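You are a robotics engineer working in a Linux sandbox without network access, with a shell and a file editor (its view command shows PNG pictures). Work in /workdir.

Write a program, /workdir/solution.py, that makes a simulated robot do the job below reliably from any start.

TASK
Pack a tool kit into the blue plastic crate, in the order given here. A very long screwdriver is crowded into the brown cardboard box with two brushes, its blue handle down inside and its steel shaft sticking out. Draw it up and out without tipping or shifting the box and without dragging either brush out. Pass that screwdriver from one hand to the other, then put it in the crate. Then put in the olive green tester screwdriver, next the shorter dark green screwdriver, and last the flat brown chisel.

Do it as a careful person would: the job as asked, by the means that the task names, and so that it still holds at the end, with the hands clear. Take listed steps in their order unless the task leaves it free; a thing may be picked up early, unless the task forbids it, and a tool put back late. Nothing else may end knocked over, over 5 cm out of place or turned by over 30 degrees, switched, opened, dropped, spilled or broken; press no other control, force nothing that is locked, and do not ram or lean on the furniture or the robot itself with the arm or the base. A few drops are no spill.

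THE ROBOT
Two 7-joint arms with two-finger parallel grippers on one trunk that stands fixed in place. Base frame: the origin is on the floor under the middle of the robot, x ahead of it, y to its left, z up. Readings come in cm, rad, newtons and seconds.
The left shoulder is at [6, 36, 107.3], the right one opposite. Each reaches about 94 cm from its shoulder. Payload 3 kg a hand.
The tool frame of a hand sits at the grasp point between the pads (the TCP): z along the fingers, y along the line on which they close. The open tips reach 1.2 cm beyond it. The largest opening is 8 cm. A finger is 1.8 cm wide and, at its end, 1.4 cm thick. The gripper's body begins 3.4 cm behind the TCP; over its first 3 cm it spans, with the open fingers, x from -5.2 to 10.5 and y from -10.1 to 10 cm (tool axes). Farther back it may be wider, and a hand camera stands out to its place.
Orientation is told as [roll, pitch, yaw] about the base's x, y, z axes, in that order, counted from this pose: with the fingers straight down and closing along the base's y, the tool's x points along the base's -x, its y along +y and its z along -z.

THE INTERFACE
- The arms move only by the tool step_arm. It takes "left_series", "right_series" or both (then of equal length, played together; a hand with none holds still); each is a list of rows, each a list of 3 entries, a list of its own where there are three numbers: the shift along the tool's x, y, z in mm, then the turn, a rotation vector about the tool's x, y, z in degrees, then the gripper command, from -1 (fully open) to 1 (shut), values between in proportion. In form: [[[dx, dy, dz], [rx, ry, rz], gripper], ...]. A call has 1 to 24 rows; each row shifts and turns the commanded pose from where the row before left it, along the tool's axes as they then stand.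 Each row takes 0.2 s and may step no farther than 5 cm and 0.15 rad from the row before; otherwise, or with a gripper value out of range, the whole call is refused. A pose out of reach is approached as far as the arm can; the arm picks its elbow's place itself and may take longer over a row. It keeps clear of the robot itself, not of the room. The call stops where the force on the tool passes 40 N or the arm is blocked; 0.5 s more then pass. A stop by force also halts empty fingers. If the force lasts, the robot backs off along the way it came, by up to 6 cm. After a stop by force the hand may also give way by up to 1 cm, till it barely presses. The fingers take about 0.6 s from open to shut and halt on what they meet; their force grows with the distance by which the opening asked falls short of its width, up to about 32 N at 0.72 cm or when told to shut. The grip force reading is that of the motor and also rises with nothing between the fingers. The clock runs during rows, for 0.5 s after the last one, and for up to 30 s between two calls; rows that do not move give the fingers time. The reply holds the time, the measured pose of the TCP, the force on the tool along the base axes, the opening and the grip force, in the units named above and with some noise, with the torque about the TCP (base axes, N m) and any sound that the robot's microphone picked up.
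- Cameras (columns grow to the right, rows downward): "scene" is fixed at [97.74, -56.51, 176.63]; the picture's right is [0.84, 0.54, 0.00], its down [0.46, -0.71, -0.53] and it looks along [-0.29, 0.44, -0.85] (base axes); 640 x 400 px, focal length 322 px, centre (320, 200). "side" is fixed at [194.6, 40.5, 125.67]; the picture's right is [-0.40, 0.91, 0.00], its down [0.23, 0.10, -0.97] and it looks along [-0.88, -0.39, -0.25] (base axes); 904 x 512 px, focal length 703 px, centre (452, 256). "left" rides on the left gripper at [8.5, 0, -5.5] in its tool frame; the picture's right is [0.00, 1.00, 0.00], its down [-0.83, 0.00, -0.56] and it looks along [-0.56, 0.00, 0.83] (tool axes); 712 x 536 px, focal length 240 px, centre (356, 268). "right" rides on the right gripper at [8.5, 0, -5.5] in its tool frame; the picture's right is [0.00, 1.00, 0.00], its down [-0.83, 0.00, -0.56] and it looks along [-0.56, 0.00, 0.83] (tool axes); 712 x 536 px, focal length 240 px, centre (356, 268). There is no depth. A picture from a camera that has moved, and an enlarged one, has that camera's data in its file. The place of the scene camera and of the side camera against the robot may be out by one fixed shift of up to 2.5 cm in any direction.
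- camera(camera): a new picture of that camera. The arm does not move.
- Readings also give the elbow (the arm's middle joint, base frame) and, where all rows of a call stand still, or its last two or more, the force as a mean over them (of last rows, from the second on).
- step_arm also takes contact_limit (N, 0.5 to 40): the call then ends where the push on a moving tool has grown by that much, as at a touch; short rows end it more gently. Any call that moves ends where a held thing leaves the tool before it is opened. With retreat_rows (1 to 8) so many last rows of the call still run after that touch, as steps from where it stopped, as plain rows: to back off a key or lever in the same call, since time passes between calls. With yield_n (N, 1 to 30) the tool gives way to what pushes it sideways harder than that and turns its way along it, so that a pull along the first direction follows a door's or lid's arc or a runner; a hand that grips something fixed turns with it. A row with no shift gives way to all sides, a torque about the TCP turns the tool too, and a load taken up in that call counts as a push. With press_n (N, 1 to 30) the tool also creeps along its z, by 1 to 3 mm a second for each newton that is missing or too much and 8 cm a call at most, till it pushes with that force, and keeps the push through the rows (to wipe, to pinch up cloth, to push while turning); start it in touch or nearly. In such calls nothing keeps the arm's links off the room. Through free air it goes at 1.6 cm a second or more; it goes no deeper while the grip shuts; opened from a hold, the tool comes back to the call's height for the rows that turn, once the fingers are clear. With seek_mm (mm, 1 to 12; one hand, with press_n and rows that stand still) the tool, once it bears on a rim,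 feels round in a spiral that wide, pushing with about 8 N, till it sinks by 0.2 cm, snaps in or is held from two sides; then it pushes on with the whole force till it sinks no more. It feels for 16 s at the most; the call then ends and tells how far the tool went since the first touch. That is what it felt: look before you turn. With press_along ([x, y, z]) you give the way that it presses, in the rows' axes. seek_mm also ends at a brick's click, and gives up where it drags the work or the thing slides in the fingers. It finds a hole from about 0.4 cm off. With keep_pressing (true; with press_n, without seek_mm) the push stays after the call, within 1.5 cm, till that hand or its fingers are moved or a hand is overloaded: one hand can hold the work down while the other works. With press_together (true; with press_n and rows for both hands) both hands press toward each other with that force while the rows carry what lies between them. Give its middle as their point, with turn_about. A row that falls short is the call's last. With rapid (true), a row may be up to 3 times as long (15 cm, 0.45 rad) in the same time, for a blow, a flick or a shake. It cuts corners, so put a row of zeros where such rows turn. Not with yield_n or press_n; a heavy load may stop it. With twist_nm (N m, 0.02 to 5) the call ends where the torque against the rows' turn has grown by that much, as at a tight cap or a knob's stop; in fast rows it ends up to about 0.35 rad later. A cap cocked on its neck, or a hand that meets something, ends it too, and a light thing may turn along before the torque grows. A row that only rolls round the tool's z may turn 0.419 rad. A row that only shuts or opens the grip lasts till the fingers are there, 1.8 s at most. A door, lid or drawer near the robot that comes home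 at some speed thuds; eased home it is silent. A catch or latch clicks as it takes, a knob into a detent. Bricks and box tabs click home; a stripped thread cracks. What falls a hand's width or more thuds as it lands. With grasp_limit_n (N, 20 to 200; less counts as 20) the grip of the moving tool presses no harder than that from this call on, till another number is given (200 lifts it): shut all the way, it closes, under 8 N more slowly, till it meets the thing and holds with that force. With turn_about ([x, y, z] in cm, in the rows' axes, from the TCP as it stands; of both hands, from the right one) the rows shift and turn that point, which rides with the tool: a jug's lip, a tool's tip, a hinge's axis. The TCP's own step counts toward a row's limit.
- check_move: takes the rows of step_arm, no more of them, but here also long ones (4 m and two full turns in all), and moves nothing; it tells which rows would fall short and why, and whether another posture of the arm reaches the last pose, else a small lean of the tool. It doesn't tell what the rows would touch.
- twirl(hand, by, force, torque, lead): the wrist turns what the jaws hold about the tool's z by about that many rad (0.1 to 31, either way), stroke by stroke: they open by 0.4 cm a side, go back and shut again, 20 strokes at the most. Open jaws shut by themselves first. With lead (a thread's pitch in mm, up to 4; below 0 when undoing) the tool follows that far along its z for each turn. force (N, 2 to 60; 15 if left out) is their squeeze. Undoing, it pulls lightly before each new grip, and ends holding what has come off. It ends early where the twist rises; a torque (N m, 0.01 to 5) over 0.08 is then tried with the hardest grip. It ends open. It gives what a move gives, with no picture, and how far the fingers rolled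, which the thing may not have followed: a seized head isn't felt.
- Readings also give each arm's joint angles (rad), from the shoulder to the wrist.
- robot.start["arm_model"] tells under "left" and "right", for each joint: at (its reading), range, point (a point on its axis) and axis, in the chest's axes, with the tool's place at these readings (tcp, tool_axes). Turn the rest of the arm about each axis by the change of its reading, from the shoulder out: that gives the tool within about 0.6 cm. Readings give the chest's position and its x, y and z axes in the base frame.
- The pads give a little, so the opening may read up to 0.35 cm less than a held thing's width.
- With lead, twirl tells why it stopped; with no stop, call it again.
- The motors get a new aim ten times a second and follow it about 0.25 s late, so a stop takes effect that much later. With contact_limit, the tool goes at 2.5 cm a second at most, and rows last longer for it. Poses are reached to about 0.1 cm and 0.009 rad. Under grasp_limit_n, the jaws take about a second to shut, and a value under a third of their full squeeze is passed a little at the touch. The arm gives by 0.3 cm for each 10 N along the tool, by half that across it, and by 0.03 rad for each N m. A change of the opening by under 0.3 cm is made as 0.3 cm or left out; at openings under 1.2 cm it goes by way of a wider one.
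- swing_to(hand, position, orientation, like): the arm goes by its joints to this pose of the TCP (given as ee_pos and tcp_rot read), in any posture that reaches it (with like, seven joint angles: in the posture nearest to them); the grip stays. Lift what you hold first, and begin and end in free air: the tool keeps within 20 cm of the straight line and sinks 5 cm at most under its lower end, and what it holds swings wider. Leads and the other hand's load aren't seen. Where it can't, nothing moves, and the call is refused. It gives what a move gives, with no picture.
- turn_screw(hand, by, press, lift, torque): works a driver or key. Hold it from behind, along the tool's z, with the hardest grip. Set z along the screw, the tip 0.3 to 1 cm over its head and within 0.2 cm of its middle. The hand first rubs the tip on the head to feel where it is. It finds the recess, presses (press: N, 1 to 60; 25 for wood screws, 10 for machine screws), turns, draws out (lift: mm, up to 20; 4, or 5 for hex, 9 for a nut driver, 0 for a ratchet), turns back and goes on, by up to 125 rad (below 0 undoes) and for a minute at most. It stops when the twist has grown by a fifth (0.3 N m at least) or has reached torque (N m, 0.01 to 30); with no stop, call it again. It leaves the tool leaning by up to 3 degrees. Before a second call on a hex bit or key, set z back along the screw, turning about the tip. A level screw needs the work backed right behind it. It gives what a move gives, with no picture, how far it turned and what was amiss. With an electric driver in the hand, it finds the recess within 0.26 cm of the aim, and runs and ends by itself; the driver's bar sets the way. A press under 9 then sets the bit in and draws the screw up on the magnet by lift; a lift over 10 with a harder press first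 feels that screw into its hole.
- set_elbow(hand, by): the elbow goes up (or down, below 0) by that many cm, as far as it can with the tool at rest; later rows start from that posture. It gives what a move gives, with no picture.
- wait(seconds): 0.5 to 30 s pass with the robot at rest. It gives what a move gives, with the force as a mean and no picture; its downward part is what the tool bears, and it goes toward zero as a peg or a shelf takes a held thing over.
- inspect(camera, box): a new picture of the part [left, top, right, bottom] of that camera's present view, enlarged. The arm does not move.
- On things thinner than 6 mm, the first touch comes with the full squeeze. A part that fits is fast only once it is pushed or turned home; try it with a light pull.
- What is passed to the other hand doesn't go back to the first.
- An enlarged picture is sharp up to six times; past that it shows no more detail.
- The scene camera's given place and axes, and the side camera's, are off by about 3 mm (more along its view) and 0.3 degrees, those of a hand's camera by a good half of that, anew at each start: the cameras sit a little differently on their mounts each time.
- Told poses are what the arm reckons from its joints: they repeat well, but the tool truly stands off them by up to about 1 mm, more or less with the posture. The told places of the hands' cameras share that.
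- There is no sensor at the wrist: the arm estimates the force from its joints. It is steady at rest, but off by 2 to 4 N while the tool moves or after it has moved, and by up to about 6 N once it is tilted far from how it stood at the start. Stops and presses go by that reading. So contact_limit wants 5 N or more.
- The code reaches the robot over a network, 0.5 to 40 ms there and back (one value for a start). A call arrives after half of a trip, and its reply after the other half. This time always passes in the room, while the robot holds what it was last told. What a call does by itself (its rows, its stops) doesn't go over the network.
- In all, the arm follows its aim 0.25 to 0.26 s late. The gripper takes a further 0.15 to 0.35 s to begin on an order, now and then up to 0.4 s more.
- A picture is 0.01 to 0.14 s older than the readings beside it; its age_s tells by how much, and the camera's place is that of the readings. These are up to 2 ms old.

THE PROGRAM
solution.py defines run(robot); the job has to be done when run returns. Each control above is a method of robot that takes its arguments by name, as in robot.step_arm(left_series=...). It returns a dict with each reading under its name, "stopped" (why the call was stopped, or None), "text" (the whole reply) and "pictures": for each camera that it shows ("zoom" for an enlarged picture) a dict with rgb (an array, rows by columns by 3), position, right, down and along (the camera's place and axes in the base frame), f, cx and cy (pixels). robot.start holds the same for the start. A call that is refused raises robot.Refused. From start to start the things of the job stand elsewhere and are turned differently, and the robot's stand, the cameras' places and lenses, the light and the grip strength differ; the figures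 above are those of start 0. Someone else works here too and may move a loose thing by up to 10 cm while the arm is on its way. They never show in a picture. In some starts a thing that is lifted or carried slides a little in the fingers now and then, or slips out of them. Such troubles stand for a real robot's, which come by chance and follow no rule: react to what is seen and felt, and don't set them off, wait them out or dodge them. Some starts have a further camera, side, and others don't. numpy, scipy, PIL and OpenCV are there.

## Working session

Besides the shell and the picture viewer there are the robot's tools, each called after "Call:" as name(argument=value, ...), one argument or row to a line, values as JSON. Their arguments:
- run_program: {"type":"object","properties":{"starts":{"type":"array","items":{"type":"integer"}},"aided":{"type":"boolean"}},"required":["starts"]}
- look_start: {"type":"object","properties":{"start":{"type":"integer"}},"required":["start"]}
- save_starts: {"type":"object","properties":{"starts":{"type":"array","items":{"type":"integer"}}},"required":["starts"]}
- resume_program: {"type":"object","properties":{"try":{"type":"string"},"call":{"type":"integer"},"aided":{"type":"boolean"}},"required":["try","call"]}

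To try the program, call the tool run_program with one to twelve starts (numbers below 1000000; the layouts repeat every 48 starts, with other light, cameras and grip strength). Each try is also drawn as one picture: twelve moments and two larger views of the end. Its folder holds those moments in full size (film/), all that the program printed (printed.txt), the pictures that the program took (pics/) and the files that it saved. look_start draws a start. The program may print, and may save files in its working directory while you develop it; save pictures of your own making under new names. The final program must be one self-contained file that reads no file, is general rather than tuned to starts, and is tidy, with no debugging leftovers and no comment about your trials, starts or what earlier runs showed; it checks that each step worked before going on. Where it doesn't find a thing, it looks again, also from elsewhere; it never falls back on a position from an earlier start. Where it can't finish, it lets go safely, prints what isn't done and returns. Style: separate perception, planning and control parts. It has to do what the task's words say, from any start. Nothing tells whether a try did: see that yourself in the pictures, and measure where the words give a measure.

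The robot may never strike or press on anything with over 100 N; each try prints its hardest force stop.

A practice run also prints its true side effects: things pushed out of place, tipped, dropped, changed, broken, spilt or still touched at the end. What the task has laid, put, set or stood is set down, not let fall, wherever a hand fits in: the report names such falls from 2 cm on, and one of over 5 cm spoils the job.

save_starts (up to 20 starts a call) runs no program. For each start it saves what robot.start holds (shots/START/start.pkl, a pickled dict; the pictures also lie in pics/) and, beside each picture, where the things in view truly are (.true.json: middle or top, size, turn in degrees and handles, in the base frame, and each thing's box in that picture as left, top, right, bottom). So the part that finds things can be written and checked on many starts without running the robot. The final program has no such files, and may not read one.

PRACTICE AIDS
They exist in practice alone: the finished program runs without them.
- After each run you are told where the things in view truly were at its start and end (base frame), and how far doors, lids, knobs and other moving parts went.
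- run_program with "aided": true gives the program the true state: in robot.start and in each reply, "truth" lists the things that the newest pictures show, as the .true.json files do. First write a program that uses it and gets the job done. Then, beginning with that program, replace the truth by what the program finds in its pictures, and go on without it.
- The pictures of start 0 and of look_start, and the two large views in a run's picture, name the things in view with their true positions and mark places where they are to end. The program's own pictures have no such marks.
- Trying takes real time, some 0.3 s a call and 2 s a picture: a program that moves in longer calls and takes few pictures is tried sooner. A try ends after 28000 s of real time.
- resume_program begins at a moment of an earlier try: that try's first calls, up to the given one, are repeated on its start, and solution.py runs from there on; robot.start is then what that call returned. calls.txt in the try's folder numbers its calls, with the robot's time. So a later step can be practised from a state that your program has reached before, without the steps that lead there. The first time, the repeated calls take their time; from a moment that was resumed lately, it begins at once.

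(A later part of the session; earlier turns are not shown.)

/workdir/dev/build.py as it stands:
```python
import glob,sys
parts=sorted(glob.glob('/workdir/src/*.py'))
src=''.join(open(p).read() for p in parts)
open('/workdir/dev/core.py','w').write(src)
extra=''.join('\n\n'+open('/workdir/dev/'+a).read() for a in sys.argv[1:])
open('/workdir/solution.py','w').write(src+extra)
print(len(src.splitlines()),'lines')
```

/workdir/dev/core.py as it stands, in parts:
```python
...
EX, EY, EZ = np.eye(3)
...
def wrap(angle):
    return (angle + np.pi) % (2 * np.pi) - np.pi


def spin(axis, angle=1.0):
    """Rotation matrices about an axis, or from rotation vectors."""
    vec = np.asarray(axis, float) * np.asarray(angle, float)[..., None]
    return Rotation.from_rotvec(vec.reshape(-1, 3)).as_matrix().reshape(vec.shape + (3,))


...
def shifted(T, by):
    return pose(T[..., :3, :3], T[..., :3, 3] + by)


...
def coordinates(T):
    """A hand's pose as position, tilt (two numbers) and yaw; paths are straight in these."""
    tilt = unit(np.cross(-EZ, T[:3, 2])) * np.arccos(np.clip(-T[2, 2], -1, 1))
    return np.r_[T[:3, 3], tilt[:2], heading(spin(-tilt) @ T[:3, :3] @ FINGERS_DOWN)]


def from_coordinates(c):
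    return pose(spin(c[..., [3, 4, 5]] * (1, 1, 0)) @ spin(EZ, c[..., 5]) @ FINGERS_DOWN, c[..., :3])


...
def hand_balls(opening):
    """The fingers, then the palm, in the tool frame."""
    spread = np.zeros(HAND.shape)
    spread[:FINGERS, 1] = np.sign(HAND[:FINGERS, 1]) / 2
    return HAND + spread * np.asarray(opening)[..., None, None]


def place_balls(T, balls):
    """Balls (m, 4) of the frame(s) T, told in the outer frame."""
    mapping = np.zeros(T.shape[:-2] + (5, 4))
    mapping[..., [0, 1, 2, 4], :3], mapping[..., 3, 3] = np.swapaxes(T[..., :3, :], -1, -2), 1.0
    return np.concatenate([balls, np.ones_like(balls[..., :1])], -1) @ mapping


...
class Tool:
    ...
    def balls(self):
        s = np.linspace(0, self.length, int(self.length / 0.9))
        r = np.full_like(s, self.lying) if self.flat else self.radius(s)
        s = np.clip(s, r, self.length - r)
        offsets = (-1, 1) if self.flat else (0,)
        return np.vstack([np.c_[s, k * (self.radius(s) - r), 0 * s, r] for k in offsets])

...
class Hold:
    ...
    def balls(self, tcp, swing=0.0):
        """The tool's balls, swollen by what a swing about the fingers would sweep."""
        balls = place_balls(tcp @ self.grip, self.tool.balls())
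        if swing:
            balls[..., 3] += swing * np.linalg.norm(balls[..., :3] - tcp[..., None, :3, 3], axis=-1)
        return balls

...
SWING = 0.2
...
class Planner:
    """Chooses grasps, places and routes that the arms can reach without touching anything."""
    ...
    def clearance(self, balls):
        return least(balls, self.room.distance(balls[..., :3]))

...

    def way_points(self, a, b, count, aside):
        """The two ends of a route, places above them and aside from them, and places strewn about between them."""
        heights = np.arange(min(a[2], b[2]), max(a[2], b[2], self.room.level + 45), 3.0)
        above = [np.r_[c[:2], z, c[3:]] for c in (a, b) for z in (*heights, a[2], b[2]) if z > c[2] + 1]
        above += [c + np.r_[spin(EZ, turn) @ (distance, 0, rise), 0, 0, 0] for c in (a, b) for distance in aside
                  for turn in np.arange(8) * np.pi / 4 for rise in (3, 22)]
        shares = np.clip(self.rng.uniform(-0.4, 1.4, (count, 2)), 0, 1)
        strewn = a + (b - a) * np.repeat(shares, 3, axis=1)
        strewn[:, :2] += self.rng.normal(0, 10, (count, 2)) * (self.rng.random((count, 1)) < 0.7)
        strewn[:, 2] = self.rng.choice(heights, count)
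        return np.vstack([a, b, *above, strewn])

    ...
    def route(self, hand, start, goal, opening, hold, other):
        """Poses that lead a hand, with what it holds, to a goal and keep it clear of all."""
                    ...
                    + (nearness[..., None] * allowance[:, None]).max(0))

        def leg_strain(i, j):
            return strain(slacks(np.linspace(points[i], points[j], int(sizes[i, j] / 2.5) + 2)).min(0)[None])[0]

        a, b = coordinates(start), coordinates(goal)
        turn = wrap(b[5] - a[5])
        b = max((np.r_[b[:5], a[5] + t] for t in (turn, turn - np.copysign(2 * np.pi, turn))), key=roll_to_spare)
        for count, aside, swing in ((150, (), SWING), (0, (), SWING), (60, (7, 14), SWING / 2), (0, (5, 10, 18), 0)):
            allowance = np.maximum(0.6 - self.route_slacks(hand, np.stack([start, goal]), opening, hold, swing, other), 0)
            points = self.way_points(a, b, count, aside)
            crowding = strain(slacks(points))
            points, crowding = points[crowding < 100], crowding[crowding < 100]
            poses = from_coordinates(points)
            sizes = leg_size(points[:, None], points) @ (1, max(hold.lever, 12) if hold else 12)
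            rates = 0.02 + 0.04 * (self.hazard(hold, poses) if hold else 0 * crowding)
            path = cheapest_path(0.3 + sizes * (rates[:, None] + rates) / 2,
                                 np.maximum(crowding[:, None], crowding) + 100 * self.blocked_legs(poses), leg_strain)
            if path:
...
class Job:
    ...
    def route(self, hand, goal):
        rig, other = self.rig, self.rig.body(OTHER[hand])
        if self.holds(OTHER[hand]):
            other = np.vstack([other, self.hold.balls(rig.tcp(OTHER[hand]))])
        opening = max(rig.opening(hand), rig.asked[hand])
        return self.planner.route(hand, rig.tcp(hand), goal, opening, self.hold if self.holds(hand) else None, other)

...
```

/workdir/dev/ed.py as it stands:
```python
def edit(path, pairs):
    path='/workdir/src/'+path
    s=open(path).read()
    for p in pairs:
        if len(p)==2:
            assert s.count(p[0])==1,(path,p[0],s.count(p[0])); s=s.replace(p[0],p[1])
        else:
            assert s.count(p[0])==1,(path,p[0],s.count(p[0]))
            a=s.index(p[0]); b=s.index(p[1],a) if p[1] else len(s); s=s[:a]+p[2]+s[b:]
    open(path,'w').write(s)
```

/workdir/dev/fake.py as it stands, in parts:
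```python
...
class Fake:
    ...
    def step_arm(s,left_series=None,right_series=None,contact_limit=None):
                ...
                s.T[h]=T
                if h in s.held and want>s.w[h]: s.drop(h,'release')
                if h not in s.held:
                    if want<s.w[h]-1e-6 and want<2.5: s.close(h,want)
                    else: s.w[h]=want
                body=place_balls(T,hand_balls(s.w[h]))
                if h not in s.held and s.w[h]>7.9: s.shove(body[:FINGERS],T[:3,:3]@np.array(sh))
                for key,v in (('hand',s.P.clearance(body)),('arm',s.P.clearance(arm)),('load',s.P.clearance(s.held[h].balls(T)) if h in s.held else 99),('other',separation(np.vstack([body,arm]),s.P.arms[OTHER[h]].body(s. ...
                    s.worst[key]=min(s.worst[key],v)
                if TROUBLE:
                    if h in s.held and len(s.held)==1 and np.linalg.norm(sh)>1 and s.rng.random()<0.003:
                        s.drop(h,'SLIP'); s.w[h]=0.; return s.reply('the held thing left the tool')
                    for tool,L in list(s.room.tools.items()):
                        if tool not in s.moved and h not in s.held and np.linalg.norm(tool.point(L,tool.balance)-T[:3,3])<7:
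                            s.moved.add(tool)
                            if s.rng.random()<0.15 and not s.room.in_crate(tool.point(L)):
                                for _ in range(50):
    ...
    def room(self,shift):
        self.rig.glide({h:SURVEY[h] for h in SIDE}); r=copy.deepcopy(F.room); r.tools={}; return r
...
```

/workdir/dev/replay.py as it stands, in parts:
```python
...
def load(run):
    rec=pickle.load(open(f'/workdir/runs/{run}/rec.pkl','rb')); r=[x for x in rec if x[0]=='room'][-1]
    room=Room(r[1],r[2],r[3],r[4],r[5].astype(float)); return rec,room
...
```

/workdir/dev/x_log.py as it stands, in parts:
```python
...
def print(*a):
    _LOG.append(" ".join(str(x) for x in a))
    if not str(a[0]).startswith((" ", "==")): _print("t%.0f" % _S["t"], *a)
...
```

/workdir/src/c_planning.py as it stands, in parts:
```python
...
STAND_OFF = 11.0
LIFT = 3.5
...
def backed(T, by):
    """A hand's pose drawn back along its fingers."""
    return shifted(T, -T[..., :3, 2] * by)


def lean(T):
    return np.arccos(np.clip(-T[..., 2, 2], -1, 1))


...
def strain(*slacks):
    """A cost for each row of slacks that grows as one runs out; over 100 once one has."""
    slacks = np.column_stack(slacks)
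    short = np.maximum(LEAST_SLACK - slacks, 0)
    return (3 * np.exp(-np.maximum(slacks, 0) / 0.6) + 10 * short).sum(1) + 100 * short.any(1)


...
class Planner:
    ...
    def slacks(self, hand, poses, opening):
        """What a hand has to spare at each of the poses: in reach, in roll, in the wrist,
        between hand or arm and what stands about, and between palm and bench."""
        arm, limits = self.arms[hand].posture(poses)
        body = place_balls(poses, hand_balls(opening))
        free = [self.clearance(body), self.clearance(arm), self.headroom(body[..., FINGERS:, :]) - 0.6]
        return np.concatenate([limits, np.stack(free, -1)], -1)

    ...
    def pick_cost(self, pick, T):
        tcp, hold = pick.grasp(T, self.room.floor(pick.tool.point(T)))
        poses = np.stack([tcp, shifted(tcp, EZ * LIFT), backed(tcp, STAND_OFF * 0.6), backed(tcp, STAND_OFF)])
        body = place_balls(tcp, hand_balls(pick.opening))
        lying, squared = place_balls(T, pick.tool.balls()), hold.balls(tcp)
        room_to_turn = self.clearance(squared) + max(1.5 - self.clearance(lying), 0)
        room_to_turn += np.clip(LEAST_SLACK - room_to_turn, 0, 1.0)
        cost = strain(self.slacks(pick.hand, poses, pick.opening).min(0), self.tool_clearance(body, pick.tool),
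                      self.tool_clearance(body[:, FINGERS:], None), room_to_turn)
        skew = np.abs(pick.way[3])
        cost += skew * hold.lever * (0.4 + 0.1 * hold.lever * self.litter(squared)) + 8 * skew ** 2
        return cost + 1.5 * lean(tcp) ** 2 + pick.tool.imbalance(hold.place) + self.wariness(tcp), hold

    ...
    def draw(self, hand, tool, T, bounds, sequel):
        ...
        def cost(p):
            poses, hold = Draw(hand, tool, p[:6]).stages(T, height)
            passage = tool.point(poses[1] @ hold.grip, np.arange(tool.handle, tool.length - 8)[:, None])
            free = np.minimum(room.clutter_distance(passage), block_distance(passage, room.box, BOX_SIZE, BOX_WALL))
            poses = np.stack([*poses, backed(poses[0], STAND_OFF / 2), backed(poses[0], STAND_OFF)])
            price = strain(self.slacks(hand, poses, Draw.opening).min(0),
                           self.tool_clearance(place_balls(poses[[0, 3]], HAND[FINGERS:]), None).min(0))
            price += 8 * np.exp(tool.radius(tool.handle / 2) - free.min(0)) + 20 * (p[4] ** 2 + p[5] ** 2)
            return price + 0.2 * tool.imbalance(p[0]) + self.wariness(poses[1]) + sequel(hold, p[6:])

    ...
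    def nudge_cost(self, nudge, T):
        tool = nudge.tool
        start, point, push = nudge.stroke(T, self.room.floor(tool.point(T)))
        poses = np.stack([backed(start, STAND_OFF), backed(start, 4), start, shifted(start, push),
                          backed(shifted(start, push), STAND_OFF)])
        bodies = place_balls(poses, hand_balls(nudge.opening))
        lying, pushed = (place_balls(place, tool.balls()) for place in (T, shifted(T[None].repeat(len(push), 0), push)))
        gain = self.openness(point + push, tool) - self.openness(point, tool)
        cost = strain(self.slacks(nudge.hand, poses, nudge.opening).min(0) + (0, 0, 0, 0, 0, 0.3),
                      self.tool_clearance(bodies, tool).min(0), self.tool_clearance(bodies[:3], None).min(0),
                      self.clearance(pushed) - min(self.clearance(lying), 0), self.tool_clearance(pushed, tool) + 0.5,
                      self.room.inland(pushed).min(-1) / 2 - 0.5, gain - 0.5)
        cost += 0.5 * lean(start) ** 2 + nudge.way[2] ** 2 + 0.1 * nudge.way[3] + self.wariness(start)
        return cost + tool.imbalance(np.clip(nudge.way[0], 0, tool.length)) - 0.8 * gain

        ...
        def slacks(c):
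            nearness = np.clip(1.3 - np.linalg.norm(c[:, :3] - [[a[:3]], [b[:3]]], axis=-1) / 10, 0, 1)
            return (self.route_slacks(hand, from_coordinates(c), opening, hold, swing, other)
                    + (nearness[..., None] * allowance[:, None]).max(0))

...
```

```bash
cd /workdir; cat > /tmp/e.py <<'EOF'
from ed import edit
edit('c_planning.py',[
('''    def way_points(self, a, b, count, aside):
        """The two ends of a route, places above them and aside from them, and places strewn about between them."""
''','''    def way_points(self, a, b, count, sidesteps):
        """The two ends of a route, places above them and aside from them, and places strewn about between them."""
'''),
('''        above += [c + np.r_[spin(EZ, turn) @ (distance, 0, rise), 0, 0, 0] for c in (a, b) for distance in aside
                  for turn in np.arange(8) * np.pi / 4 for rise in (3, 22)]
''','''        for c in (a, b):
            for step in self.rng.uniform((-12, -12, 1, 0, 0, -0.8), (12, 12, 8, 0, 0, 0.8), (sidesteps, 6)):
                above += [c + step, np.r_[(c + step)[:2], max(heights[-4], c[2] + 10), (c + step)[3:]]]
'''),
('''        for count, aside, swing in ((150, (), SWING), (0, (), SWING), (60, (7, 14), SWING / 2), (0, (5, 10, 18), 0)):
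''','''        for count, sidesteps, swing in ((150, 0, SWING), (0, 0, SWING), (40, 50, SWING / 2), (0, 80, 0)):
'''),
('self.way_points(a, b, count, aside)','self.way_points(a, b, count, sidesteps)'),
])
EOF
dev/py /tmp/e.py; python3 dev/build.py x_log.py; cat > dev/t_r3.py <<'EOF'
import pickle,time; from core import *
import core
np.set_printoptions(precision=1,suppress=True,linewidth=160)
P,hand,start,goal,opening,hold,other=pickle.load(open('/tmp/route.pkl','rb'))
wp=Planner.way_points
def w(s,a,b,c,d): print('   stage',c,d); return wp(s,a,b,c,d)
Planner.way_points=w
for k in range(5):
    t0=time.time()
    try:
        r=P.route(hand,start,goal,opening,hold,other)
        cs=[coordinates(x) for x in [start]+r]
        for a,b in zip(cs,cs[1:]): b[5]=a[5]+wrap(b[5]-a[5])
        ps=from_coordinates(np.vstack([np.linspace(a,b,20) for a,b in zip(cs,cs[1:])]))
        print(np.array(cs),'load %.1f hand %.1f'%(P.clearance(hold.balls(ps)).min(),P.clearance(place_balls(ps,hand_balls(2.9))).min()),'%.1fs'%(time.time()-t0))
    except Setback as e: print(e,time.time()-t0)
EOF
dev/py dev/t_r3.py
```

```text
2302 lines
   stage 150 0
   stage 0 0
   stage 40 50
   stage 0 80
there is no clear route for the right hand 6.8024001121521
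   stage 150 0
   stage 0 0
   stage 40 50
   stage 0 80
there is no clear route for the right hand 5.782100200653076
   stage 150 0
   stage 0 0
   stage 40 50
   stage 0 80
there is no clear route for the right hand 6.526120185852051
   stage 150 0
   stage 0 0
   stage 40 50
   stage 0 80
there is no clear route for the right hand 6.0317161083221436
   stage 150 0
   stage 0 0
   stage 40 50
   stage 0 80
there is no clear route for the right hand 6.518598794937134
```

```bash
cd /workdir; cat > /tmp/e.py <<'EOF'
from ed import edit
edit('c_planning.py',[
('''    def way_points(self, a, b, count, sidesteps):
        """The two ends of a route, places above them and aside from them, and places strewn about between them."""
''','''    def exits(self, end, slacks):
        """Pairs of places by which a hand gets out from under something: first aside, then up."""
        aside = end + self.rng.uniform((-12, -12, 0, 0, 0, -0.8), (12, 12, 8, 0, 0, 0.8), (120, 6))
        up = aside.copy()
        up[:, 2] = max(self.room.level + 34, end[2] + 10)
        ways = np.concatenate([np.linspace(end, aside, 6), np.linspace(aside, up, 10)])
        best = np.argsort(strain(np.min([slacks(stage) for stage in ways], 0)))[:4]
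        return np.vstack([aside[best], up[best]])

    def way_points(self, a, b, count):
        """The two ends of a route, places above them, and places strewn about between them."""
'''),
('''        for c in (a, b):
            for step in self.rng.uniform((-12, -12, 1, 0, 0, -0.8), (12, 12, 8, 0, 0, 0.8), (sidesteps, 6)):
                above += [c + step, np.r_[(c + step)[:2], max(heights[-4], c[2] + 10), (c + step)[3:]]]
''',''),
('''        for count, sidesteps, swing in ((150, 0, SWING), (0, 0, SWING), (40, 50, SWING / 2), (0, 80, 0)):
''','''        for count, ends, swing in ((150, (), SWING), (0, (a, b), SWING), (20, (a, b), SWING / 2), (0, (a, b), 0)):
'''),
('self.way_points(a, b, count, sidesteps)','np.vstack([self.way_points(a, b, count), *(self.exits(end, slacks) for end in ends)])'),
])
EOF
dev/py /tmp/e.py; python3 dev/build.py x_log.py; sed -i 's/def w(s,a,b,c,d).*/def w(s,a,b,c): print("   stage",c); return wp(s,a,b,c)/' dev/t_r3.py;  dev/py dev/t_r3.py
```

```text
2308 lines
   stage 150
   stage 0
   stage 20
   stage 0
there is no clear route for the right hand 11.058286666870117
   stage 150
   stage 0
[[ 62.6 -17.9  80.   -0.1  -0.2  -0.6]
 [ 59.1 -26.2  84.2  -0.1  -0.2  -1. ]
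 [ 59.1 -26.2 109.   -0.1  -0.2  -1. ]
 [ 62.6 -17.9 116.   -0.1  -0.2  -0.6]
 [ 50.7 -13.4 116.    0.3   0.9   1.4]
 [ 50.7 -13.4 101.    0.3   0.9   1.4]] load 2.9 hand 4.4 5.1s
   stage 150
   stage 0
   stage 20
   stage 0
[[ 62.6 -17.9  80.   -0.1  -0.2  -0.6]
 [ 58.  -24.   87.8  -0.1  -0.2  -1. ]
 [ 55.6 -17.6 109.   -0.1  -0.2  -1. ]
 [ 53.1 -15.5 111.    0.1   0.3   0.2]
 [ 50.7 -13.4 113.    0.3   0.9   1.4]
 [ 50.7 -13.4 101.    0.3   0.9   1.4]] load 2.7 hand 6.4 8.8s
   stage 150
   stage 0
[[ 62.6 -17.9  80.   -0.1  -0.2  -0.6]
 [ 58.6 -27.2  84.1  -0.1  -0.2  -0.9]
 [ 58.6 -27.2 109.   -0.1  -0.2  -0.9]
 [ 62.6 -17.9 116.   -0.1  -0.2  -0.6]
 [ 50.7 -13.4 116.    0.3   0.9   1.4]
 [ 50.7 -13.4 101.    0.3   0.9   1.4]] load 2.9 hand 4.5 5.3s
   stage 150
   stage 0
   stage 20
   stage 0
[[ 62.6 -17.9  80.   -0.1  -0.2  -0.6]
 [ 57.  -20.9  83.1  -0.1  -0.2  -1.1]
 [ 57.  -20.9 109.   -0.1  -0.2  -1.1]
 [ 53.8 -17.1 111.    0.1   0.3   0.2]
 [ 50.7 -13.4 113.    0.3   0.9   1.4]
 [ 50.7 -13.4 101.    0.3   0.9   1.4]] load 2.1 hand 6.5 10.3s
```

```bash
cd /workdir; export OMP_NUM_THREADS=1 OPENBLAS_NUM_THREADS=1; (python3 dev/fake.py 43 91 139 18 20 > /tmp/fa.txt 2>&1 &  python3 dev/fake.py 22 26 32 34 36 37 8 10 > /tmp/fb.txt 2>&1; wait); cat /tmp/fa.txt /tmp/fb.txt
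```

```text
 43 ok   falls 0.4 0.0 0.1 -0.0 hand 1.0 arm 2.2 load 2.2 other 2.3 reach 1.4 shoves 1 grasps 5 t282 cpu60
 91 ok   falls 0.4 0.0 0.1 -0.0 hand 1.0 arm 2.2 load 2.2 other 2.3 reach 1.4 shoves 1 grasps 5 t282 cpu58
139 ok   falls 0.4 0.0 0.1 -0.0 hand 1.0 arm 2.2 load 2.2 other 2.3 reach 1.4 shoves 1 grasps 5 t282 cpu52
 18 ok   falls 0.3 0.3 0.6 0.9 hand -1.2 arm 1.6 load -0.3 other 2.6 reach 1.8 shoves 1 grasps 5 t232 cpu30
 20 ok   falls 0.0 0.2 0.0 0.2 hand 1.3 arm 2.9 load 1.3 other 3.6 reach 1.2 shoves 0 grasps 6 t271 cpu25
 22 ok   falls 0.3 -0.1 0.2 0.4 hand 1.0 arm 2.2 load 1.9 other 2.3 reach 2.4 shoves 0 grasps 5 t218 cpu16
 26 ok   falls 0.3 0.2 0.1 0.3 hand 1.2 arm 2.7 load 0.7 other 3.5 reach 1.5 shoves 0 grasps 6 t254 cpu29
 32 ok   falls 0.3 0.4 0.1 0.4 hand 1.0 arm 2.4 load 0.4 other 3.4 reach 1.6 shoves 0 grasps 5 t219 cpu21
 34 ok   falls 0.3 -0.0 0.1 0.4 hand 1.8 arm 2.2 load 1.4 other 2.8 reach 1.5 shoves 0 grasps 6 t262 cpu22
 36 ok   falls 0.3 0.2 0.2 0.1 hand -0.0 arm 2.5 load 0.4 other 4.7 reach 1.0 shoves 0 grasps 5 t209 cpu20
 37 ok   falls 0.2 0.1 0.1 0.1 hand 0.6 arm 2.1 load -0.0 other 2.2 reach 2.6 shoves 0 grasps 5 t202 cpu23
  8 ok   falls 0.2 0.2 0.2 0.1 hand 1.4 arm 2.4 load 1.6 other 4.5 reach 1.3 shoves 0 grasps 6 t273 cpu24
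 10 ok   falls 0.6 -0.0 0.3 0.2 hand 0.9 arm 3.1 load 1.1 other 2.4 reach 3.6 shoves 0 grasps 5 t197 cpu18
```

```bash
cd /workdir; sed -i "s/                    s.worst\[key\]=min(s.worst\[key\],v)/                    s.worst[key]=min(s.worst[key],v)\n                    if V and v<0.1: print('      tight',key,'%.1f'%v,h,coordinates(T).round(1),[f.name for f in traceback.extract_stack()[-7:-2]])/" dev/fake.py; export OMP_NUM_THREADS=1 OPENBLAS_NUM_THREADS=1; (python3 dev/fake.py -v 18 > /tmp/fa.txt 2>&1 &  python3 dev/fake.py -v 36 37 > /tmp/fb.txt 2>&1; wait); cat /tmp/fa.txt /tmp/fb.txt | grep -v "is in the crate" | cut -c1-170 | head -70
```

```text
      tight hand -0.8 right [ 78.8 -32.1  84.3   0.7  -0.   -1.7] ['advance', 'fetch', 'approach', 'glide', 'send']
      tight hand -1.2 right [ 78.8 -31.4  83.5   0.7  -0.   -1.7] ['advance', 'fetch', 'approach', 'glide', 'send']
      tight hand -1.2 right [ 78.8 -31.1  83.2   0.7  -0.   -1.7] ['approach', 'touch_down', 'creep', 'feel', 'send']
      tight hand -1.2 right [ 78.8 -30.7  82.9   0.7  -0.   -1.7] ['approach', 'touch_down', 'creep', 'feel', 'send']
      tight hand -1.2 right [ 78.8 -30.3  82.5   0.7  -0.   -1.7] ['approach', 'touch_down', 'creep', 'feel', 'send']
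      tight hand -0.9 right [ 78.8 -30.   82.2   0.7  -0.   -1.7] ['approach', 'touch_down', 'creep', 'feel', 'send']
      tight hand -0.9 right [ 78.8 -29.6  81.8   0.7  -0.   -1.7] ['approach', 'touch_down', 'creep', 'feel', 'send']
      tight hand -0.9 right [ 78.8 -29.3  81.5   0.7  -0.   -1.7] ['approach', 'touch_down', 'creep', 'feel', 'send']
      tight hand -0.3 right [ 78.8 -28.9  81.2   0.7  -0.   -1.7] ['approach', 'touch_down', 'creep', 'feel', 'send']
      tight hand -0.1 right [ 78.8 -28.5  80.8   0.7  -0.   -1.7] ['approach', 'touch_down', 'creep', 'feel', 'send']
      tight hand -0.3 right [ 78.9 -27.1  79.5   0.7  -0.   -1.7] ['approach', 'touch_down', 'creep', 'feel', 'send']
      tight hand -0.0 right [ 78.9 -26.7  79.1   0.7  -0.   -1.7] ['approach', 'touch_down', 'creep', 'feel', 'send']
      tight hand -0.1 right [ 78.9 -26.4  78.8   0.7  -0.   -1.7] ['approach', 'touch_down', 'creep', 'feel', 'send']
      tight hand -0.1 right [ 78.9 -26.   78.4   0.7  -0.   -1.7] ['approach', 'touch_down', 'creep', 'feel', 'send']
      tight hand -0.0 right [ 78.9 -25.7  78.1   0.7  -0.   -1.7] ['approach', 'touch_down', 'creep', 'feel', 'send']
      tight hand -0.3 right [ 78.9 -25.3  77.8   0.7  -0.   -1.7] ['approach', 'touch_down', 'creep', 'feel', 'send']
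      tight hand -0.3 right [ 78.9 -25.3  77.7   0.7  -0.   -1.7] ['fetch', 'approach', 'touch_down', 'feel', 'send']
    shove long screwdriver
    grasp long screwdriver right 22.4
      tight load -0.3 right [ 76.3 -34.8  76.5   0.2  -0.1   1.3] ['fetch', 'take_up', 'pinch', 'grip', 'send']
      tight load -0.3 right [ 76.3 -34.8  76.5   0.2  -0.1   1.3] ['fetch', 'take_up', 'pinch', 'grip', 'send']
      tight load -0.3 right [ 76.3 -34.8  77.    0.2  -0.1   1.3] ['fetch', 'take_up', 'creep', 'feel', 'send']
      tight load -0.3 right [ 76.3 -34.8  77.5   0.2  -0.1   1.3] ['fetch', 'take_up', 'creep', 'feel', 'send']
      tight load -0.3 right [ 76.3 -34.8  78.    0.2  -0.1   1.3] ['fetch', 'take_up', 'creep', 'feel', 'send']
      tight load -0.3 right [ 76.3 -34.8  78.5   0.2  -0.1   1.3] ['fetch', 'take_up', 'creep', 'feel', 'send']
      tight load -0.3 right [ 76.3 -34.8  79.    0.2  -0.1   1.3] ['fetch', 'take_up', 'creep', 'feel', 'send']
      tight load -0.3 right [ 76.3 -34.8  79.5   0.2  -0.1   1.3] ['fetch', 'take_up', 'creep', 'feel', 'send']
      tight load -0.3 right [ 76.3 -34.8  80.    0.2  -0.1   1.3] ['fetch', 'take_up', 'creep', 'feel', 'send']
      tight load -0.1 right [ 76.2 -34.7  80.1   0.2  -0.1   1.3] ['hand_over', 'travel', 'follow', 'glide', 'send']
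    grasp long screwdriver left 13.5
    release long screwdriver left fall 0.3 crate
    grasp tester screwdriver left 3.3
    release tester screwdriver left fall 0.3 crate
    grasp short screwdriver left 2.3
    release short screwdriver left fall 0.6 crate
    grasp chisel left 7.0
    release chisel left fall 0.9 crate
 18 ok   falls 0.3 0.3 0.6 0.9 hand -1.2 arm 1.6 load -0.3 other 2.6 reach 1.8 shoves 1 grasps 5 t232 cpu32
      tight hand -0.0 right [ 77.1 -31.   83.9   0.6   0.1  -1.4] ['advance', 'fetch', 'approach', 'glide', 'send']
      tight hand -0.0 right [ 77.  -30.7  83.5   0.6   0.1  -1.4] ['approach', 'touch_down', 'creep', 'feel', 'send']
    grasp long screwdriver right 21.8
    grasp long screwdriver left 5.4
    release long screwdriver left fall 0.3 crate
    grasp tester screwdriver left 1.8
    release tester screwdriver left fall 0.2 crate
    grasp short screwdriver left 3.4
    release short screwdriver left fall 0.2 crate
    grasp chisel left 7.0
    release chisel left fall 0.1 crate
 36 ok   falls 0.3 0.2 0.2 0.1 hand -0.0 arm 2.5 load 0.4 other 4.7 reach 1.0 shoves 0 grasps 5 t209 cpu18
    grasp long screwdriver right 3.3
    grasp long screwdriver left 13.1
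    release long screwdriver left fall 0.2 crate
    grasp tester screwdriver left 3.8
    release tester screwdriver left fall 0.1 crate
    grasp short screwdriver left 1.9
    release short screwdriver left fall 0.1 crate
    grasp chisel left 5.0
      tight load -0.0 left [ 65.9 -18.   76.5  -0.2  -0.3  -0.5] ['fetch', 'take_up', 'pinch', 'grip', 'send']
      tight load -0.0 left [ 65.9 -18.   76.5  -0.2  -0.3  -0.5] ['fetch', 'take_up', 'pinch', 'grip', 'send']
      tight load -0.0 left [ 65.9 -18.   77.   -0.2  -0.3  -0.5] ['fetch', 'take_up', 'creep', 'feel', 'send']
      tight load -0.0 left [ 65.9 -18.   77.5  -0.2  -0.3  -0.5] ['fetch', 'take_up', 'creep', 'feel', 'send']
      tight load -0.0 left [ 65.9 -18.   78.   -0.2  -0.3  -0.5] ['fetch', 'take_up', 'creep', 'feel', 'send']
      tight load -0.0 left [ 65.9 -18.   78.5  -0.2  -0.3  -0.5] ['fetch', 'take_up', 'creep', 'feel', 'send']
      tight load -0.0 left [ 65.9 -18.   79.   -0.2  -0.3  -0.5] ['fetch', 'take_up', 'creep', 'feel', 'send']
      tight load -0.0 left [ 65.9 -18.   79.5  -0.2  -0.3  -0.5] ['fetch', 'take_up', 'creep', 'feel', 'send']
      tight load -0.0 left [ 65.9 -18.   80.   -0.2  -0.3  -0.5] ['fetch', 'take_up', 'creep', 'feel', 'send']
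      tight load 0.0 left [ 65.9 -17.9  80.1  -0.2  -0.3  -0.5] ['stow', 'travel', 'follow', 'glide', 'send']
    release chisel left fall 0.1 crate
 37 ok   falls 0.2 0.1 0.1 0.1 hand 0.6 arm 2.1 load -0.0 other 2.2 reach 2.6 shoves 0 grasps 5 t202 cpu22
```

```bash
cd /workdir; cat > /tmp/e.py <<'EOF'
from ed import edit
edit('c_planning.py',[
('''def lean(T):
''','''def run_up(T):
    """Poses on the straight way by which a hand comes to a pose along its fingers, or leaves it."""
    return np.stack([backed(T, by) for by in np.linspace(0, STAND_OFF, 5)])


def lean(T):
'''),
('''        poses = np.stack([tcp, shifted(tcp, EZ * LIFT), backed(tcp, STAND_OFF * 0.6), backed(tcp, STAND_OFF)])
''','''        poses = np.stack([*run_up(tcp), shifted(tcp, EZ * LIFT)])
'''),
('''            poses = np.stack([*poses, backed(poses[0], STAND_OFF / 2), backed(poses[0], STAND_OFF)])
''','''            poses = np.stack([*poses, *run_up(poses[0])[1:]])
'''),
('''        poses = np.stack([backed(start, STAND_OFF), backed(start, 4), start, shifted(start, push),
                          backed(shifted(start, push), STAND_OFF)])
''','''        poses = np.stack([*run_up(start), *run_up(shifted(start, push)), shifted(start, push / 2)])
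'''),
])
EOF
dev/py /tmp/e.py; python3 dev/build.py x_log.py; export OMP_NUM_THREADS=1 OPENBLAS_NUM_THREADS=1; (python3 dev/fake.py 18 43 20 22 26 > /tmp/fa.txt 2>&1 &  python3 dev/fake.py 36 37 32 34 6 42 46 47 > /tmp/fb.txt 2>&1; wait); cat /tmp/fa.txt /tmp/fb.txt | cut -c1-170 | head -70
```

```text
2312 lines
 18 ok   falls 0.2 0.4 0.4 0.3 hand -0.3 arm 1.7 load 1.2 other 2.9 reach 1.2 shoves 1 grasps 5 t261 cpu40
 43 ok   falls 0.3 0.2 0.2 0.2 hand 0.8 arm 2.9 load 1.8 other 4.2 reach 1.4 shoves 1 grasps 5 t257 cpu50
 20 ok   falls 0.3 0.3 0.1 0.0 hand 2.0 arm 3.4 load 2.0 other 3.6 reach 2.0 shoves 0 grasps 5 t225 cpu18
 22 ok   falls 0.3 -0.1 0.2 0.4 hand 1.1 arm 2.4 load 1.9 other 2.3 reach 2.4 shoves 0 grasps 5 t218 cpu15
 26 ok   falls 0.3 0.2 0.0 0.1 hand 1.2 arm 2.6 load 0.7 other 3.5 reach 1.5 shoves 0 grasps 6 t252 cpu24
 36 ok   falls 0.3 0.1 0.2 0.6 hand 0.8 arm 2.4 load -0.3 other 5.1 reach 2.9 shoves 1 grasps 6 t301 cpu59
 37 ok   falls 0.2 0.1 0.1 0.1 hand 0.9 arm 2.1 load -0.1 other 2.2 reach 2.6 shoves 0 grasps 5 t198 cpu23
 32 ok   falls 0.3 0.4 0.3 0.3 hand 1.1 arm 2.4 load 0.4 other 3.4 reach 1.6 shoves 0 grasps 5 t204 cpu17
 34 ok   falls 0.3 -0.0 0.1 0.2 hand 1.8 arm 2.1 load 1.4 other 2.8 reach 1.5 shoves 0 grasps 6 t261 cpu18
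  6 ok   falls 0.2 0.2 0.3 0.1 hand 1.0 arm 2.4 load 1.4 other 3.1 reach 1.4 shoves 0 grasps 6 t248 cpu26
 42 ok   falls 0.2 0.2 0.5 0.0 hand 1.2 arm 2.7 load 1.3 other 2.6 reach 2.4 shoves 1 grasps 6 t247 cpu37
 46 ok   falls 0.4 0.3 0.3 1.0 hand 1.7 arm 2.6 load 2.3 other 2.4 reach 2.8 shoves 0 grasps 5 t214 cpu13
 47 ok   falls 0.5 0.2 0.1 0.3 hand 0.8 arm 2.6 load 1.9 other 4.2 reach 2.2 shoves 0 grasps 5 t202 cpu13
```

Call:
run_program(
  starts=[43,91,46,47,40,18,20,22,36,6,42,114],
  aided=true,
)

```text
start 43: the program ran to its end; ended at 361 s after 142 calls; force stops 0; side effects: none; picture: runs/036_start43/film.png
truly, at the start (base frame, cm): screwdriver middle [71.7, -25.6, 76.1], turned -90.0 degrees; resale crate top [74.7, 21.8, 76.2], turned -88.0 degrees; tester screwdriver middle [51.7, -2.9, 75.7], turned 53.0 degrees; screwdriver middle [61.6, -11.5, 75.8], turned -11.0 degrees; cold chisel middle [55.3, -30.9, 75.5], turned 10.0 degrees; box middle [83.3, -17.9, 82.5], turned 52.0 degrees; hand brush middle [79.6, -22.7, 89.4], turned 52.0 degrees; wire brush middle [76.9, -19.0, 86.1], turned 50.0 degrees
truly, at the end (base frame, cm): screwdriver middle [76.0, 22.1, 77.2], turned 61.0 degrees; resale crate top [74.7, 21.8, 76.2], turned -88.0 degrees; tester screwdriver middle [73.0, 30.1, 76.9], turned 50.0 degrees; screwdriver middle [81.0, 12.7, 76.9], turned -35.0 degrees; cold chisel middle [67.4, 22.5, 76.7], turned 144.0 degrees; box middle [83.3, -17.9, 82.5], turned 52.0 degrees
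t185 The long screwdriver is in the crate.
t238 The tester screwdriver is in the crate.
t296 The short screwdriver is in the crate.
t356 The chisel is in the crate.

start 91: the program ran to its end; ended at 476 s after 178 calls; force stops 0; side effects: none; picture: runs/036_start91/film.png
truly, at the start (base frame, cm): screwdriver middle [71.7, -25.6, 76.1], turned -90.0 degrees; resale crate top [74.7, 21.8, 76.2], turned -87.0 degrees; tester screwdriver middle [51.7, -2.9, 75.7], turned 53.0 degrees; screwdriver middle [61.6, -11.5, 75.8], turned -11.0 degrees; cold chisel middle [55.3, -30.9, 75.5], turned 10.0 degrees; box middle [83.3, -17.9, 82.5], turned 53.0 degrees; hand brush middle [79.7, -22.7, 89.4], turned 52.0 degrees; wire brush middle [76.9, -19.0, 86.1], turned 50.0 degrees
truly, at the end (base frame, cm): screwdriver middle [77.6, 21.9, 77.2], turned 68.0 degrees; resale crate top [74.8, 21.8, 76.2], turned -87.0 degrees; tester screwdriver middle [73.5, 29.1, 76.9], turned 52.0 degrees; screwdriver middle [68.4, 17.4, 76.9], turned -148.0 degrees; cold chisel middle [67.6, 33.1, 76.7], turned 143.0 degrees; box middle [83.3, -17.9, 82.5], turned 53.0 degrees
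t299 The long screwdriver is in the crate.
t360 The tester screwdriver is in the crate.
t416 The short screwdriver is in the crate.
t472 The chisel is in the crate.

start 46: the program ran to its end; ended at 373 s after 159 calls; force stops 0; side effects: none; picture: runs/036_start46/film.png
truly, at the start (base frame, cm): screwdriver middle [76.7, -30.6, 76.1], turned -90.0 degrees; resale crate top [80.4, 22.1, 76.2], turned -6.0 degrees; tester screwdriver middle [51.7, 6.9, 75.7], turned -135.0 degrees; screwdriver middle [60.9, -7.6, 75.8], turned 61.0 degrees; cold chisel middle [53.4, -20.8, 75.5], turned 63.0 degrees; box middle [103.6, -22.5, 82.5], turned 88.0 degrees; plastic crate middle [80.4, 22.1, 83.5], turned -6.0 degrees
truly, at the end (base frame, cm): screwdriver middle [81.0, 26.1, 77.2], turned 19.0 degrees; resale crate top [80.4, 22.1, 76.2], turned -6.0 degrees; tester screwdriver middle [81.2, 19.0, 76.9], turned -137.0 degrees; screwdriver middle [91.9, 24.1, 76.9], turned 29.0 degrees; cold chisel middle [74.4, 17.8, 76.7], turned 67.0 degrees; box middle [103.6, -22.5, 82.5], turned 88.0 degrees
t185 The long screwdriver is in the crate.
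t243 The tester screwdriver is in the crate.
t263 Setback: the short screwdriver no longer lies by the fingers.
t319 The short screwdriver is in the crate.
t368 The chisel is in the crate.

start 47: the program ran to its end; ended at 336 s after 134 calls; force stops 0; side effects: none; picture: runs/036_start47/film.png
truly, at the start (base frame, cm): screwdriver middle [76.7, -25.6, 76.1], turned -90.0 degrees; resale crate top [69.3, 29.3, 76.2], turned -117.0 degrees; tester screwdriver middle [69.6, -2.5, 75.7], turned -78.0 degrees; screwdriver middle [60.6, -8.7, 75.8], turned 18.0 degrees; cold chisel middle [53.1, -23.5, 75.5], turned 69.0 degrees; box middle [96.6, -25.6, 82.5], turned -23.0 degrees; plastic crate middle [69.3, 29.3, 83.5], turned -117.0 degrees
truly, at the end (base frame, cm): screwdriver middle [72.2, 28.4, 77.2], turned 37.0 degrees; resale crate top [69.3, 29.3, 76.2], turned -117.0 degrees; tester screwdriver middle [73.0, 37.0, 76.9], turned -117.0 degrees; screwdriver middle [65.1, 29.8, 76.9], turned -6.0 degrees; cold chisel middle [66.3, 36.6, 76.7], turned 111.0 degrees; box middle [96.6, -25.6, 82.5], turned -23.0 degrees
t167 The long screwdriver is in the crate.
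t225 The tester screwdriver is in the crate.
t282 The short screwdriver is in the crate.
t332 The chisel is in the crate.

start 40: the program ran to its end; ended at 568 s after 215 calls; force stops 0; side effects: none; picture: runs/036_start40/film.png
truly, at the start (base frame, cm): screwdriver middle [76.7, -20.6, 76.1], turned -90.0 degrees; resale crate top [77.0, 28.0, 76.2], turned 0.0 degrees; tester screwdriver middle [54.3, 23.3, 75.7], turned 94.0 degrees; screwdriver middle [67.1, -1.1, 75.8], turned -169.0 degrees; cold chisel middle [61.7, -9.3, 75.5], turned 112.0 degrees; box middle [87.1, 4.1, 82.5], turned -178.0 degrees; hand brush middle [93.2, 4.4, 89.4], turned -178.0 degrees; wire brush middle [92.1, -0.1, 86.1], turned -180.0 degrees
truly, at the end (base frame, cm): screwdriver middle [78.7, 29.1, 77.2], turned 29.0 degrees; resale crate top [78.8, 27.6, 76.2], turned -2.0 degrees; tester screwdriver middle [87.8, 25.6, 76.9], turned -23.0 degrees; screwdriver middle [71.7, 31.9, 76.9], turned -113.0 degrees; cold chisel middle [80.7, 22.0, 76.7], turned 111.0 degrees; box middle [87.1, 4.1, 82.5], turned -178.0 degrees
t132 The long screwdriver is in the crate.
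t408 The crate has been moved.
t441 The tester screwdriver is in the crate.
t465 Setback: a move was stopped: stopped in row 6 (left hand): the held thing left the tool; the commanded pose is now the measured one.
t512 The short screwdriver is in the crate.
t564 The chisel is in the crate.

start 18: the program ran to its end; ended at 535 s after 199 calls; force stops 0; side effects: none; picture: runs/036_start18/film.png
truly, at the start (base frame, cm): screwdriver middle [81.9, -30.3, 76.0], turned -86.0 degrees; resale crate top [85.9, 23.6, 76.2], turned 162.0 degrees; tester screwdriver middle [64.3, -17.1, 75.7], turned -4.0 degrees; screwdriver middle [66.9, -11.1, 75.8], turned 171.0 degrees; cold chisel middle [59.4, -25.0, 75.5], turned 164.0 degrees; box middle [93.0, -16.1, 82.5], turned 49.0 degrees
truly, at the end (base frame, cm): screwdriver middle [85.5, 20.8, 77.2], turned -48.0 degrees; resale crate top [85.9, 23.6, 76.2], turned 162.0 degrees; tester screwdriver middle [77.8, 19.9, 76.9], turned -64.0 degrees; screwdriver middle [85.2, 30.1, 76.9], turned 91.0 degrees; cold chisel middle [91.3, 22.5, 76.7], turned 170.0 degrees; box middle [93.0, -16.1, 82.5], turned 49.0 degrees
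t332 The long screwdriver is in the crate.
t384 The tester screwdriver is in the crate.
t447 The short screwdriver is in the crate.
t466 Setback: the left hand closed to 1.3 cm, not to 2.1 cm.
t526 The chisel is in the crate.

start 20: the program ran to its end; ended at 469 s after 189 calls; force stops 0; side effects: shard b46 was pushed out of place; picture: runs/036_start20/film.png
truly, at the start (base frame, cm): screwdriver middle [71.7, -30.6, 76.1], turned -90.0 degrees; resale crate top [70.0, 30.7, 76.2], turned -178.0 degrees; tester screwdriver middle [58.6, 0.6, 75.7], turned -142.0 degrees; screwdriver middle [50.2, -15.9, 75.8], turned 136.0 degrees; cold chisel middle [47.3, -37.9, 75.5], turned -77.0 degrees; box middle [83.7, -26.5, 82.5], turned 101.0 degrees; hand brush middle [84.9, -32.5, 89.4], turned 101.0 degrees; plastic crate middle [70.0, 30.7, 83.5], turned -178.0 degrees; wire brush middle [80.3, -32.1, 86.1], turned 99.0 degrees
truly, at the end (base frame, cm): screwdriver middle [70.1, 33.5, 77.2], turned 28.0 degrees; resale crate top [70.0, 30.7, 76.2], turned -178.0 degrees; tester screwdriver middle [75.7, 27.4, 76.9], turned -140.0 degrees; screwdriver middle [67.7, 24.6, 76.9], turned -119.0 degrees; cold chisel middle [60.6, 35.6, 76.7], turned -46.0 degrees; box middle [83.7, -26.5, 82.5], turned 101.0 degrees
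t213 The long screwdriver is in the crate.
t265 The tester screwdriver is in the crate.
t327 The short screwdriver is in the crate.
t342 Setback: the chisel no longer lies by the fingers.
t466 The chisel is in the crate.

start 22: the program ran to its end; ended at 319 s after 135 calls; force stops 0; side effects: none; picture: runs/036_start22/film.png
truly, at the start (base frame, cm): screwdriver middle [68.0, -26.8, 76.0], turned -83.0 degrees; resale crate top [78.7, 29.3, 76.2], turned 104.0 degrees; tester screwdriver middle [54.1, -1.5, 75.7], turned -53.0 degrees; screwdriver middle [66.2, -6.3, 75.8], turned -174.0 degrees; cold chisel middle [73.4, 0.9, 75.5], turned -150.0 degrees; box middle [85.1, -23.2, 82.5], turned 49.0 degrees; hand brush middle [80.5, -27.6, 89.2], turned 48.0 degrees; wire brush middle [78.9, -23.9, 86.0], turned 51.0 degrees
truly, at the end (base frame, cm): screwdriver middle [79.7, 30.9, 77.2], turned 74.0 degrees; resale crate top [78.7, 29.3, 76.2], turned 104.0 degrees; tester screwdriver middle [73.6, 33.7, 76.9], turned -113.0 degrees; screwdriver middle [82.8, 20.8, 76.9], turned -120.0 degrees; cold chisel middle [85.2, 28.3, 76.7], turned -144.0 degrees; box middle [85.1, -23.2, 82.5], turned 49.0 degrees
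t157 The long screwdriver is in the crate.
t211 The tester screwdriver is in the crate.
t259 The short screwdriver is in the crate.
t315 The chisel is in the crate.

start 36: the program ran to its end; ended at 371 s after 147 calls; force stops 0; side effects: none; picture: runs/036_start36/film.png
truly, at the start (base frame, cm): screwdriver middle [76.0, -22.4, 76.0], turned -83.0 degrees; resale crate top [81.5, 28.0, 76.2], turned -178.0 degrees; tester screwdriver middle [58.4, 6.0, 75.7], turned -32.0 degrees; screwdriver middle [53.9, -1.9, 75.8], turned 180.0 degrees; cold chisel middle [52.6, -22.8, 75.5], turned 178.0 degrees; box middle [84.0, -9.0, 82.5], turned 77.0 degrees; hand brush middle [82.8, -14.6, 89.2], turned 77.0 degrees
truly, at the end (base frame, cm): screwdriver middle [82.7, 31.5, 77.2], turned 28.0 degrees; resale crate top [81.5, 28.0, 76.2], turned -178.0 degrees; tester screwdriver middle [90.8, 27.5, 76.9], turned -10.0 degrees; screwdriver middle [80.1, 21.9, 76.9], turned -120.0 degrees; cold chisel middle [75.2, 34.3, 76.7], turned -112.0 degrees; box middle [84.0, -9.0, 82.5], turned 77.0 degrees
t215 The long screwdriver is in the crate.
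t266 The tester screwdriver is in the crate.
t313 The short screwdriver is in the crate.
t365 The chisel is in the crate.

start 6: the program ran to its end; ended at 377 s after 150 calls; force stops 0; side effects: none; picture: runs/036_start6/film.png
truly, at the start (base frame, cm): screwdriver middle [81.7, -25.6, 76.1], turned -90.0 degrees; resale crate top [78.7, 27.4, 76.2], turned 88.0 degrees; tester screwdriver middle [57.7, 14.9, 75.7], turned 76.0 degrees; screwdriver middle [63.2, -9.3, 75.8], turned -39.0 degrees; cold chisel middle [62.6, -23.3, 75.5], turned -18.0 degrees; box middle [99.5, -9.1, 82.5], turned 135.0 degrees
truly, at the end (base frame, cm): screwdriver middle [81.4, 27.6, 77.2], turned 61.0 degrees; resale crate top [78.7, 27.4, 76.2], turned 88.0 degrees; tester screwdriver middle [74.5, 33.6, 76.9], turned 122.0 degrees; screwdriver middle [79.6, 34.9, 76.9], turned -85.0 degrees; cold chisel middle [84.8, 21.0, 76.7], turned 24.0 degrees; box middle [99.5, -9.1, 82.5], turned 135.0 degrees
t66 Setback: a move was stopped: stopped in row 5 (right hand): the held thing left the tool; the commanded pose is now the measured one.
t181 The long screwdriver is in the crate.
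t248 The tester screwdriver is in the crate.
t319 The short screwdriver is in the crate.
t372 The chisel is in the crate.

start 42: the program ran to its end; ended at 387 s after 163 calls; force stops 0; side effects: none; picture: runs/036_start42/film.png
truly, at the start (base frame, cm): screwdriver middle [76.7, -25.6, 76.1], turned -90.0 degrees; resale crate top [84.3, 22.4, 76.2], turned -179.0 degrees; tester screwdriver middle [69.5, 2.7, 75.7], turned -9.0 degrees; screwdriver middle [57.4, -5.2, 75.8], turned -95.0 degrees; cold chisel middle [49.1, -30.0, 75.5], turned -87.0 degrees; box middle [100.7, -29.0, 82.5], turned 174.0 degrees
truly, at the end (base frame, cm): screwdriver middle [84.4, 24.2, 77.2], turned 29.0 degrees; resale crate top [84.3, 22.4, 76.2], turned -179.0 degrees; tester screwdriver middle [87.0, 16.7, 76.9], turned -65.0 degrees; screwdriver middle [74.5, 24.2, 76.9], turned -132.0 degrees; cold chisel middle [80.7, 15.1, 76.7], turned -108.0 degrees; box middle [100.7, -29.0, 82.5], turned 174.0 degrees
t132 The long screwdriver is in the crate.
t236 Setback: the tester screwdriver no longer lies by the fingers.
t286 The tester screwdriver is in the crate.
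t332 The short screwdriver is in the crate.
t382 The chisel is in the crate.

start 114: the program ran to its end; ended at 385 s after 153 calls; force stops 0; side effects: none; picture: runs/036_start114/film.png
truly, at the start (base frame, cm): screwdriver middle [81.9, -30.3, 76.0], turned -86.0 degrees; resale crate top [85.9, 23.6, 76.2], turned 162.0 degrees; tester screwdriver middle [64.3, -17.1, 75.7], turned -4.0 degrees; screwdriver middle [66.9, -11.1, 75.8], turned 171.0 degrees; cold chisel middle [59.4, -25.0, 75.5], turned 164.0 degrees; box middle [93.0, -16.1, 82.5], turned 49.0 degrees
truly, at the end (base frame, cm): screwdriver middle [86.5, 25.2, 77.2], turned 10.0 degrees; resale crate top [85.9, 23.6, 76.2], turned 162.0 degrees; tester screwdriver middle [87.8, 17.3, 76.9], turned -78.0 degrees; screwdriver middle [75.5, 27.8, 76.9], turned -155.0 degrees; cold chisel middle [84.1, 30.5, 76.7], turned -129.0 degrees; box middle [93.0, -16.1, 82.5], turned 49.0 degrees
t182 The long screwdriver is in the crate.
t252 The tester screwdriver is in the crate.
t309 The short screwdriver is in the crate.
t328 Setback: the chisel no longer lies by the fingers.
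t379 The chisel is in the crate.
```

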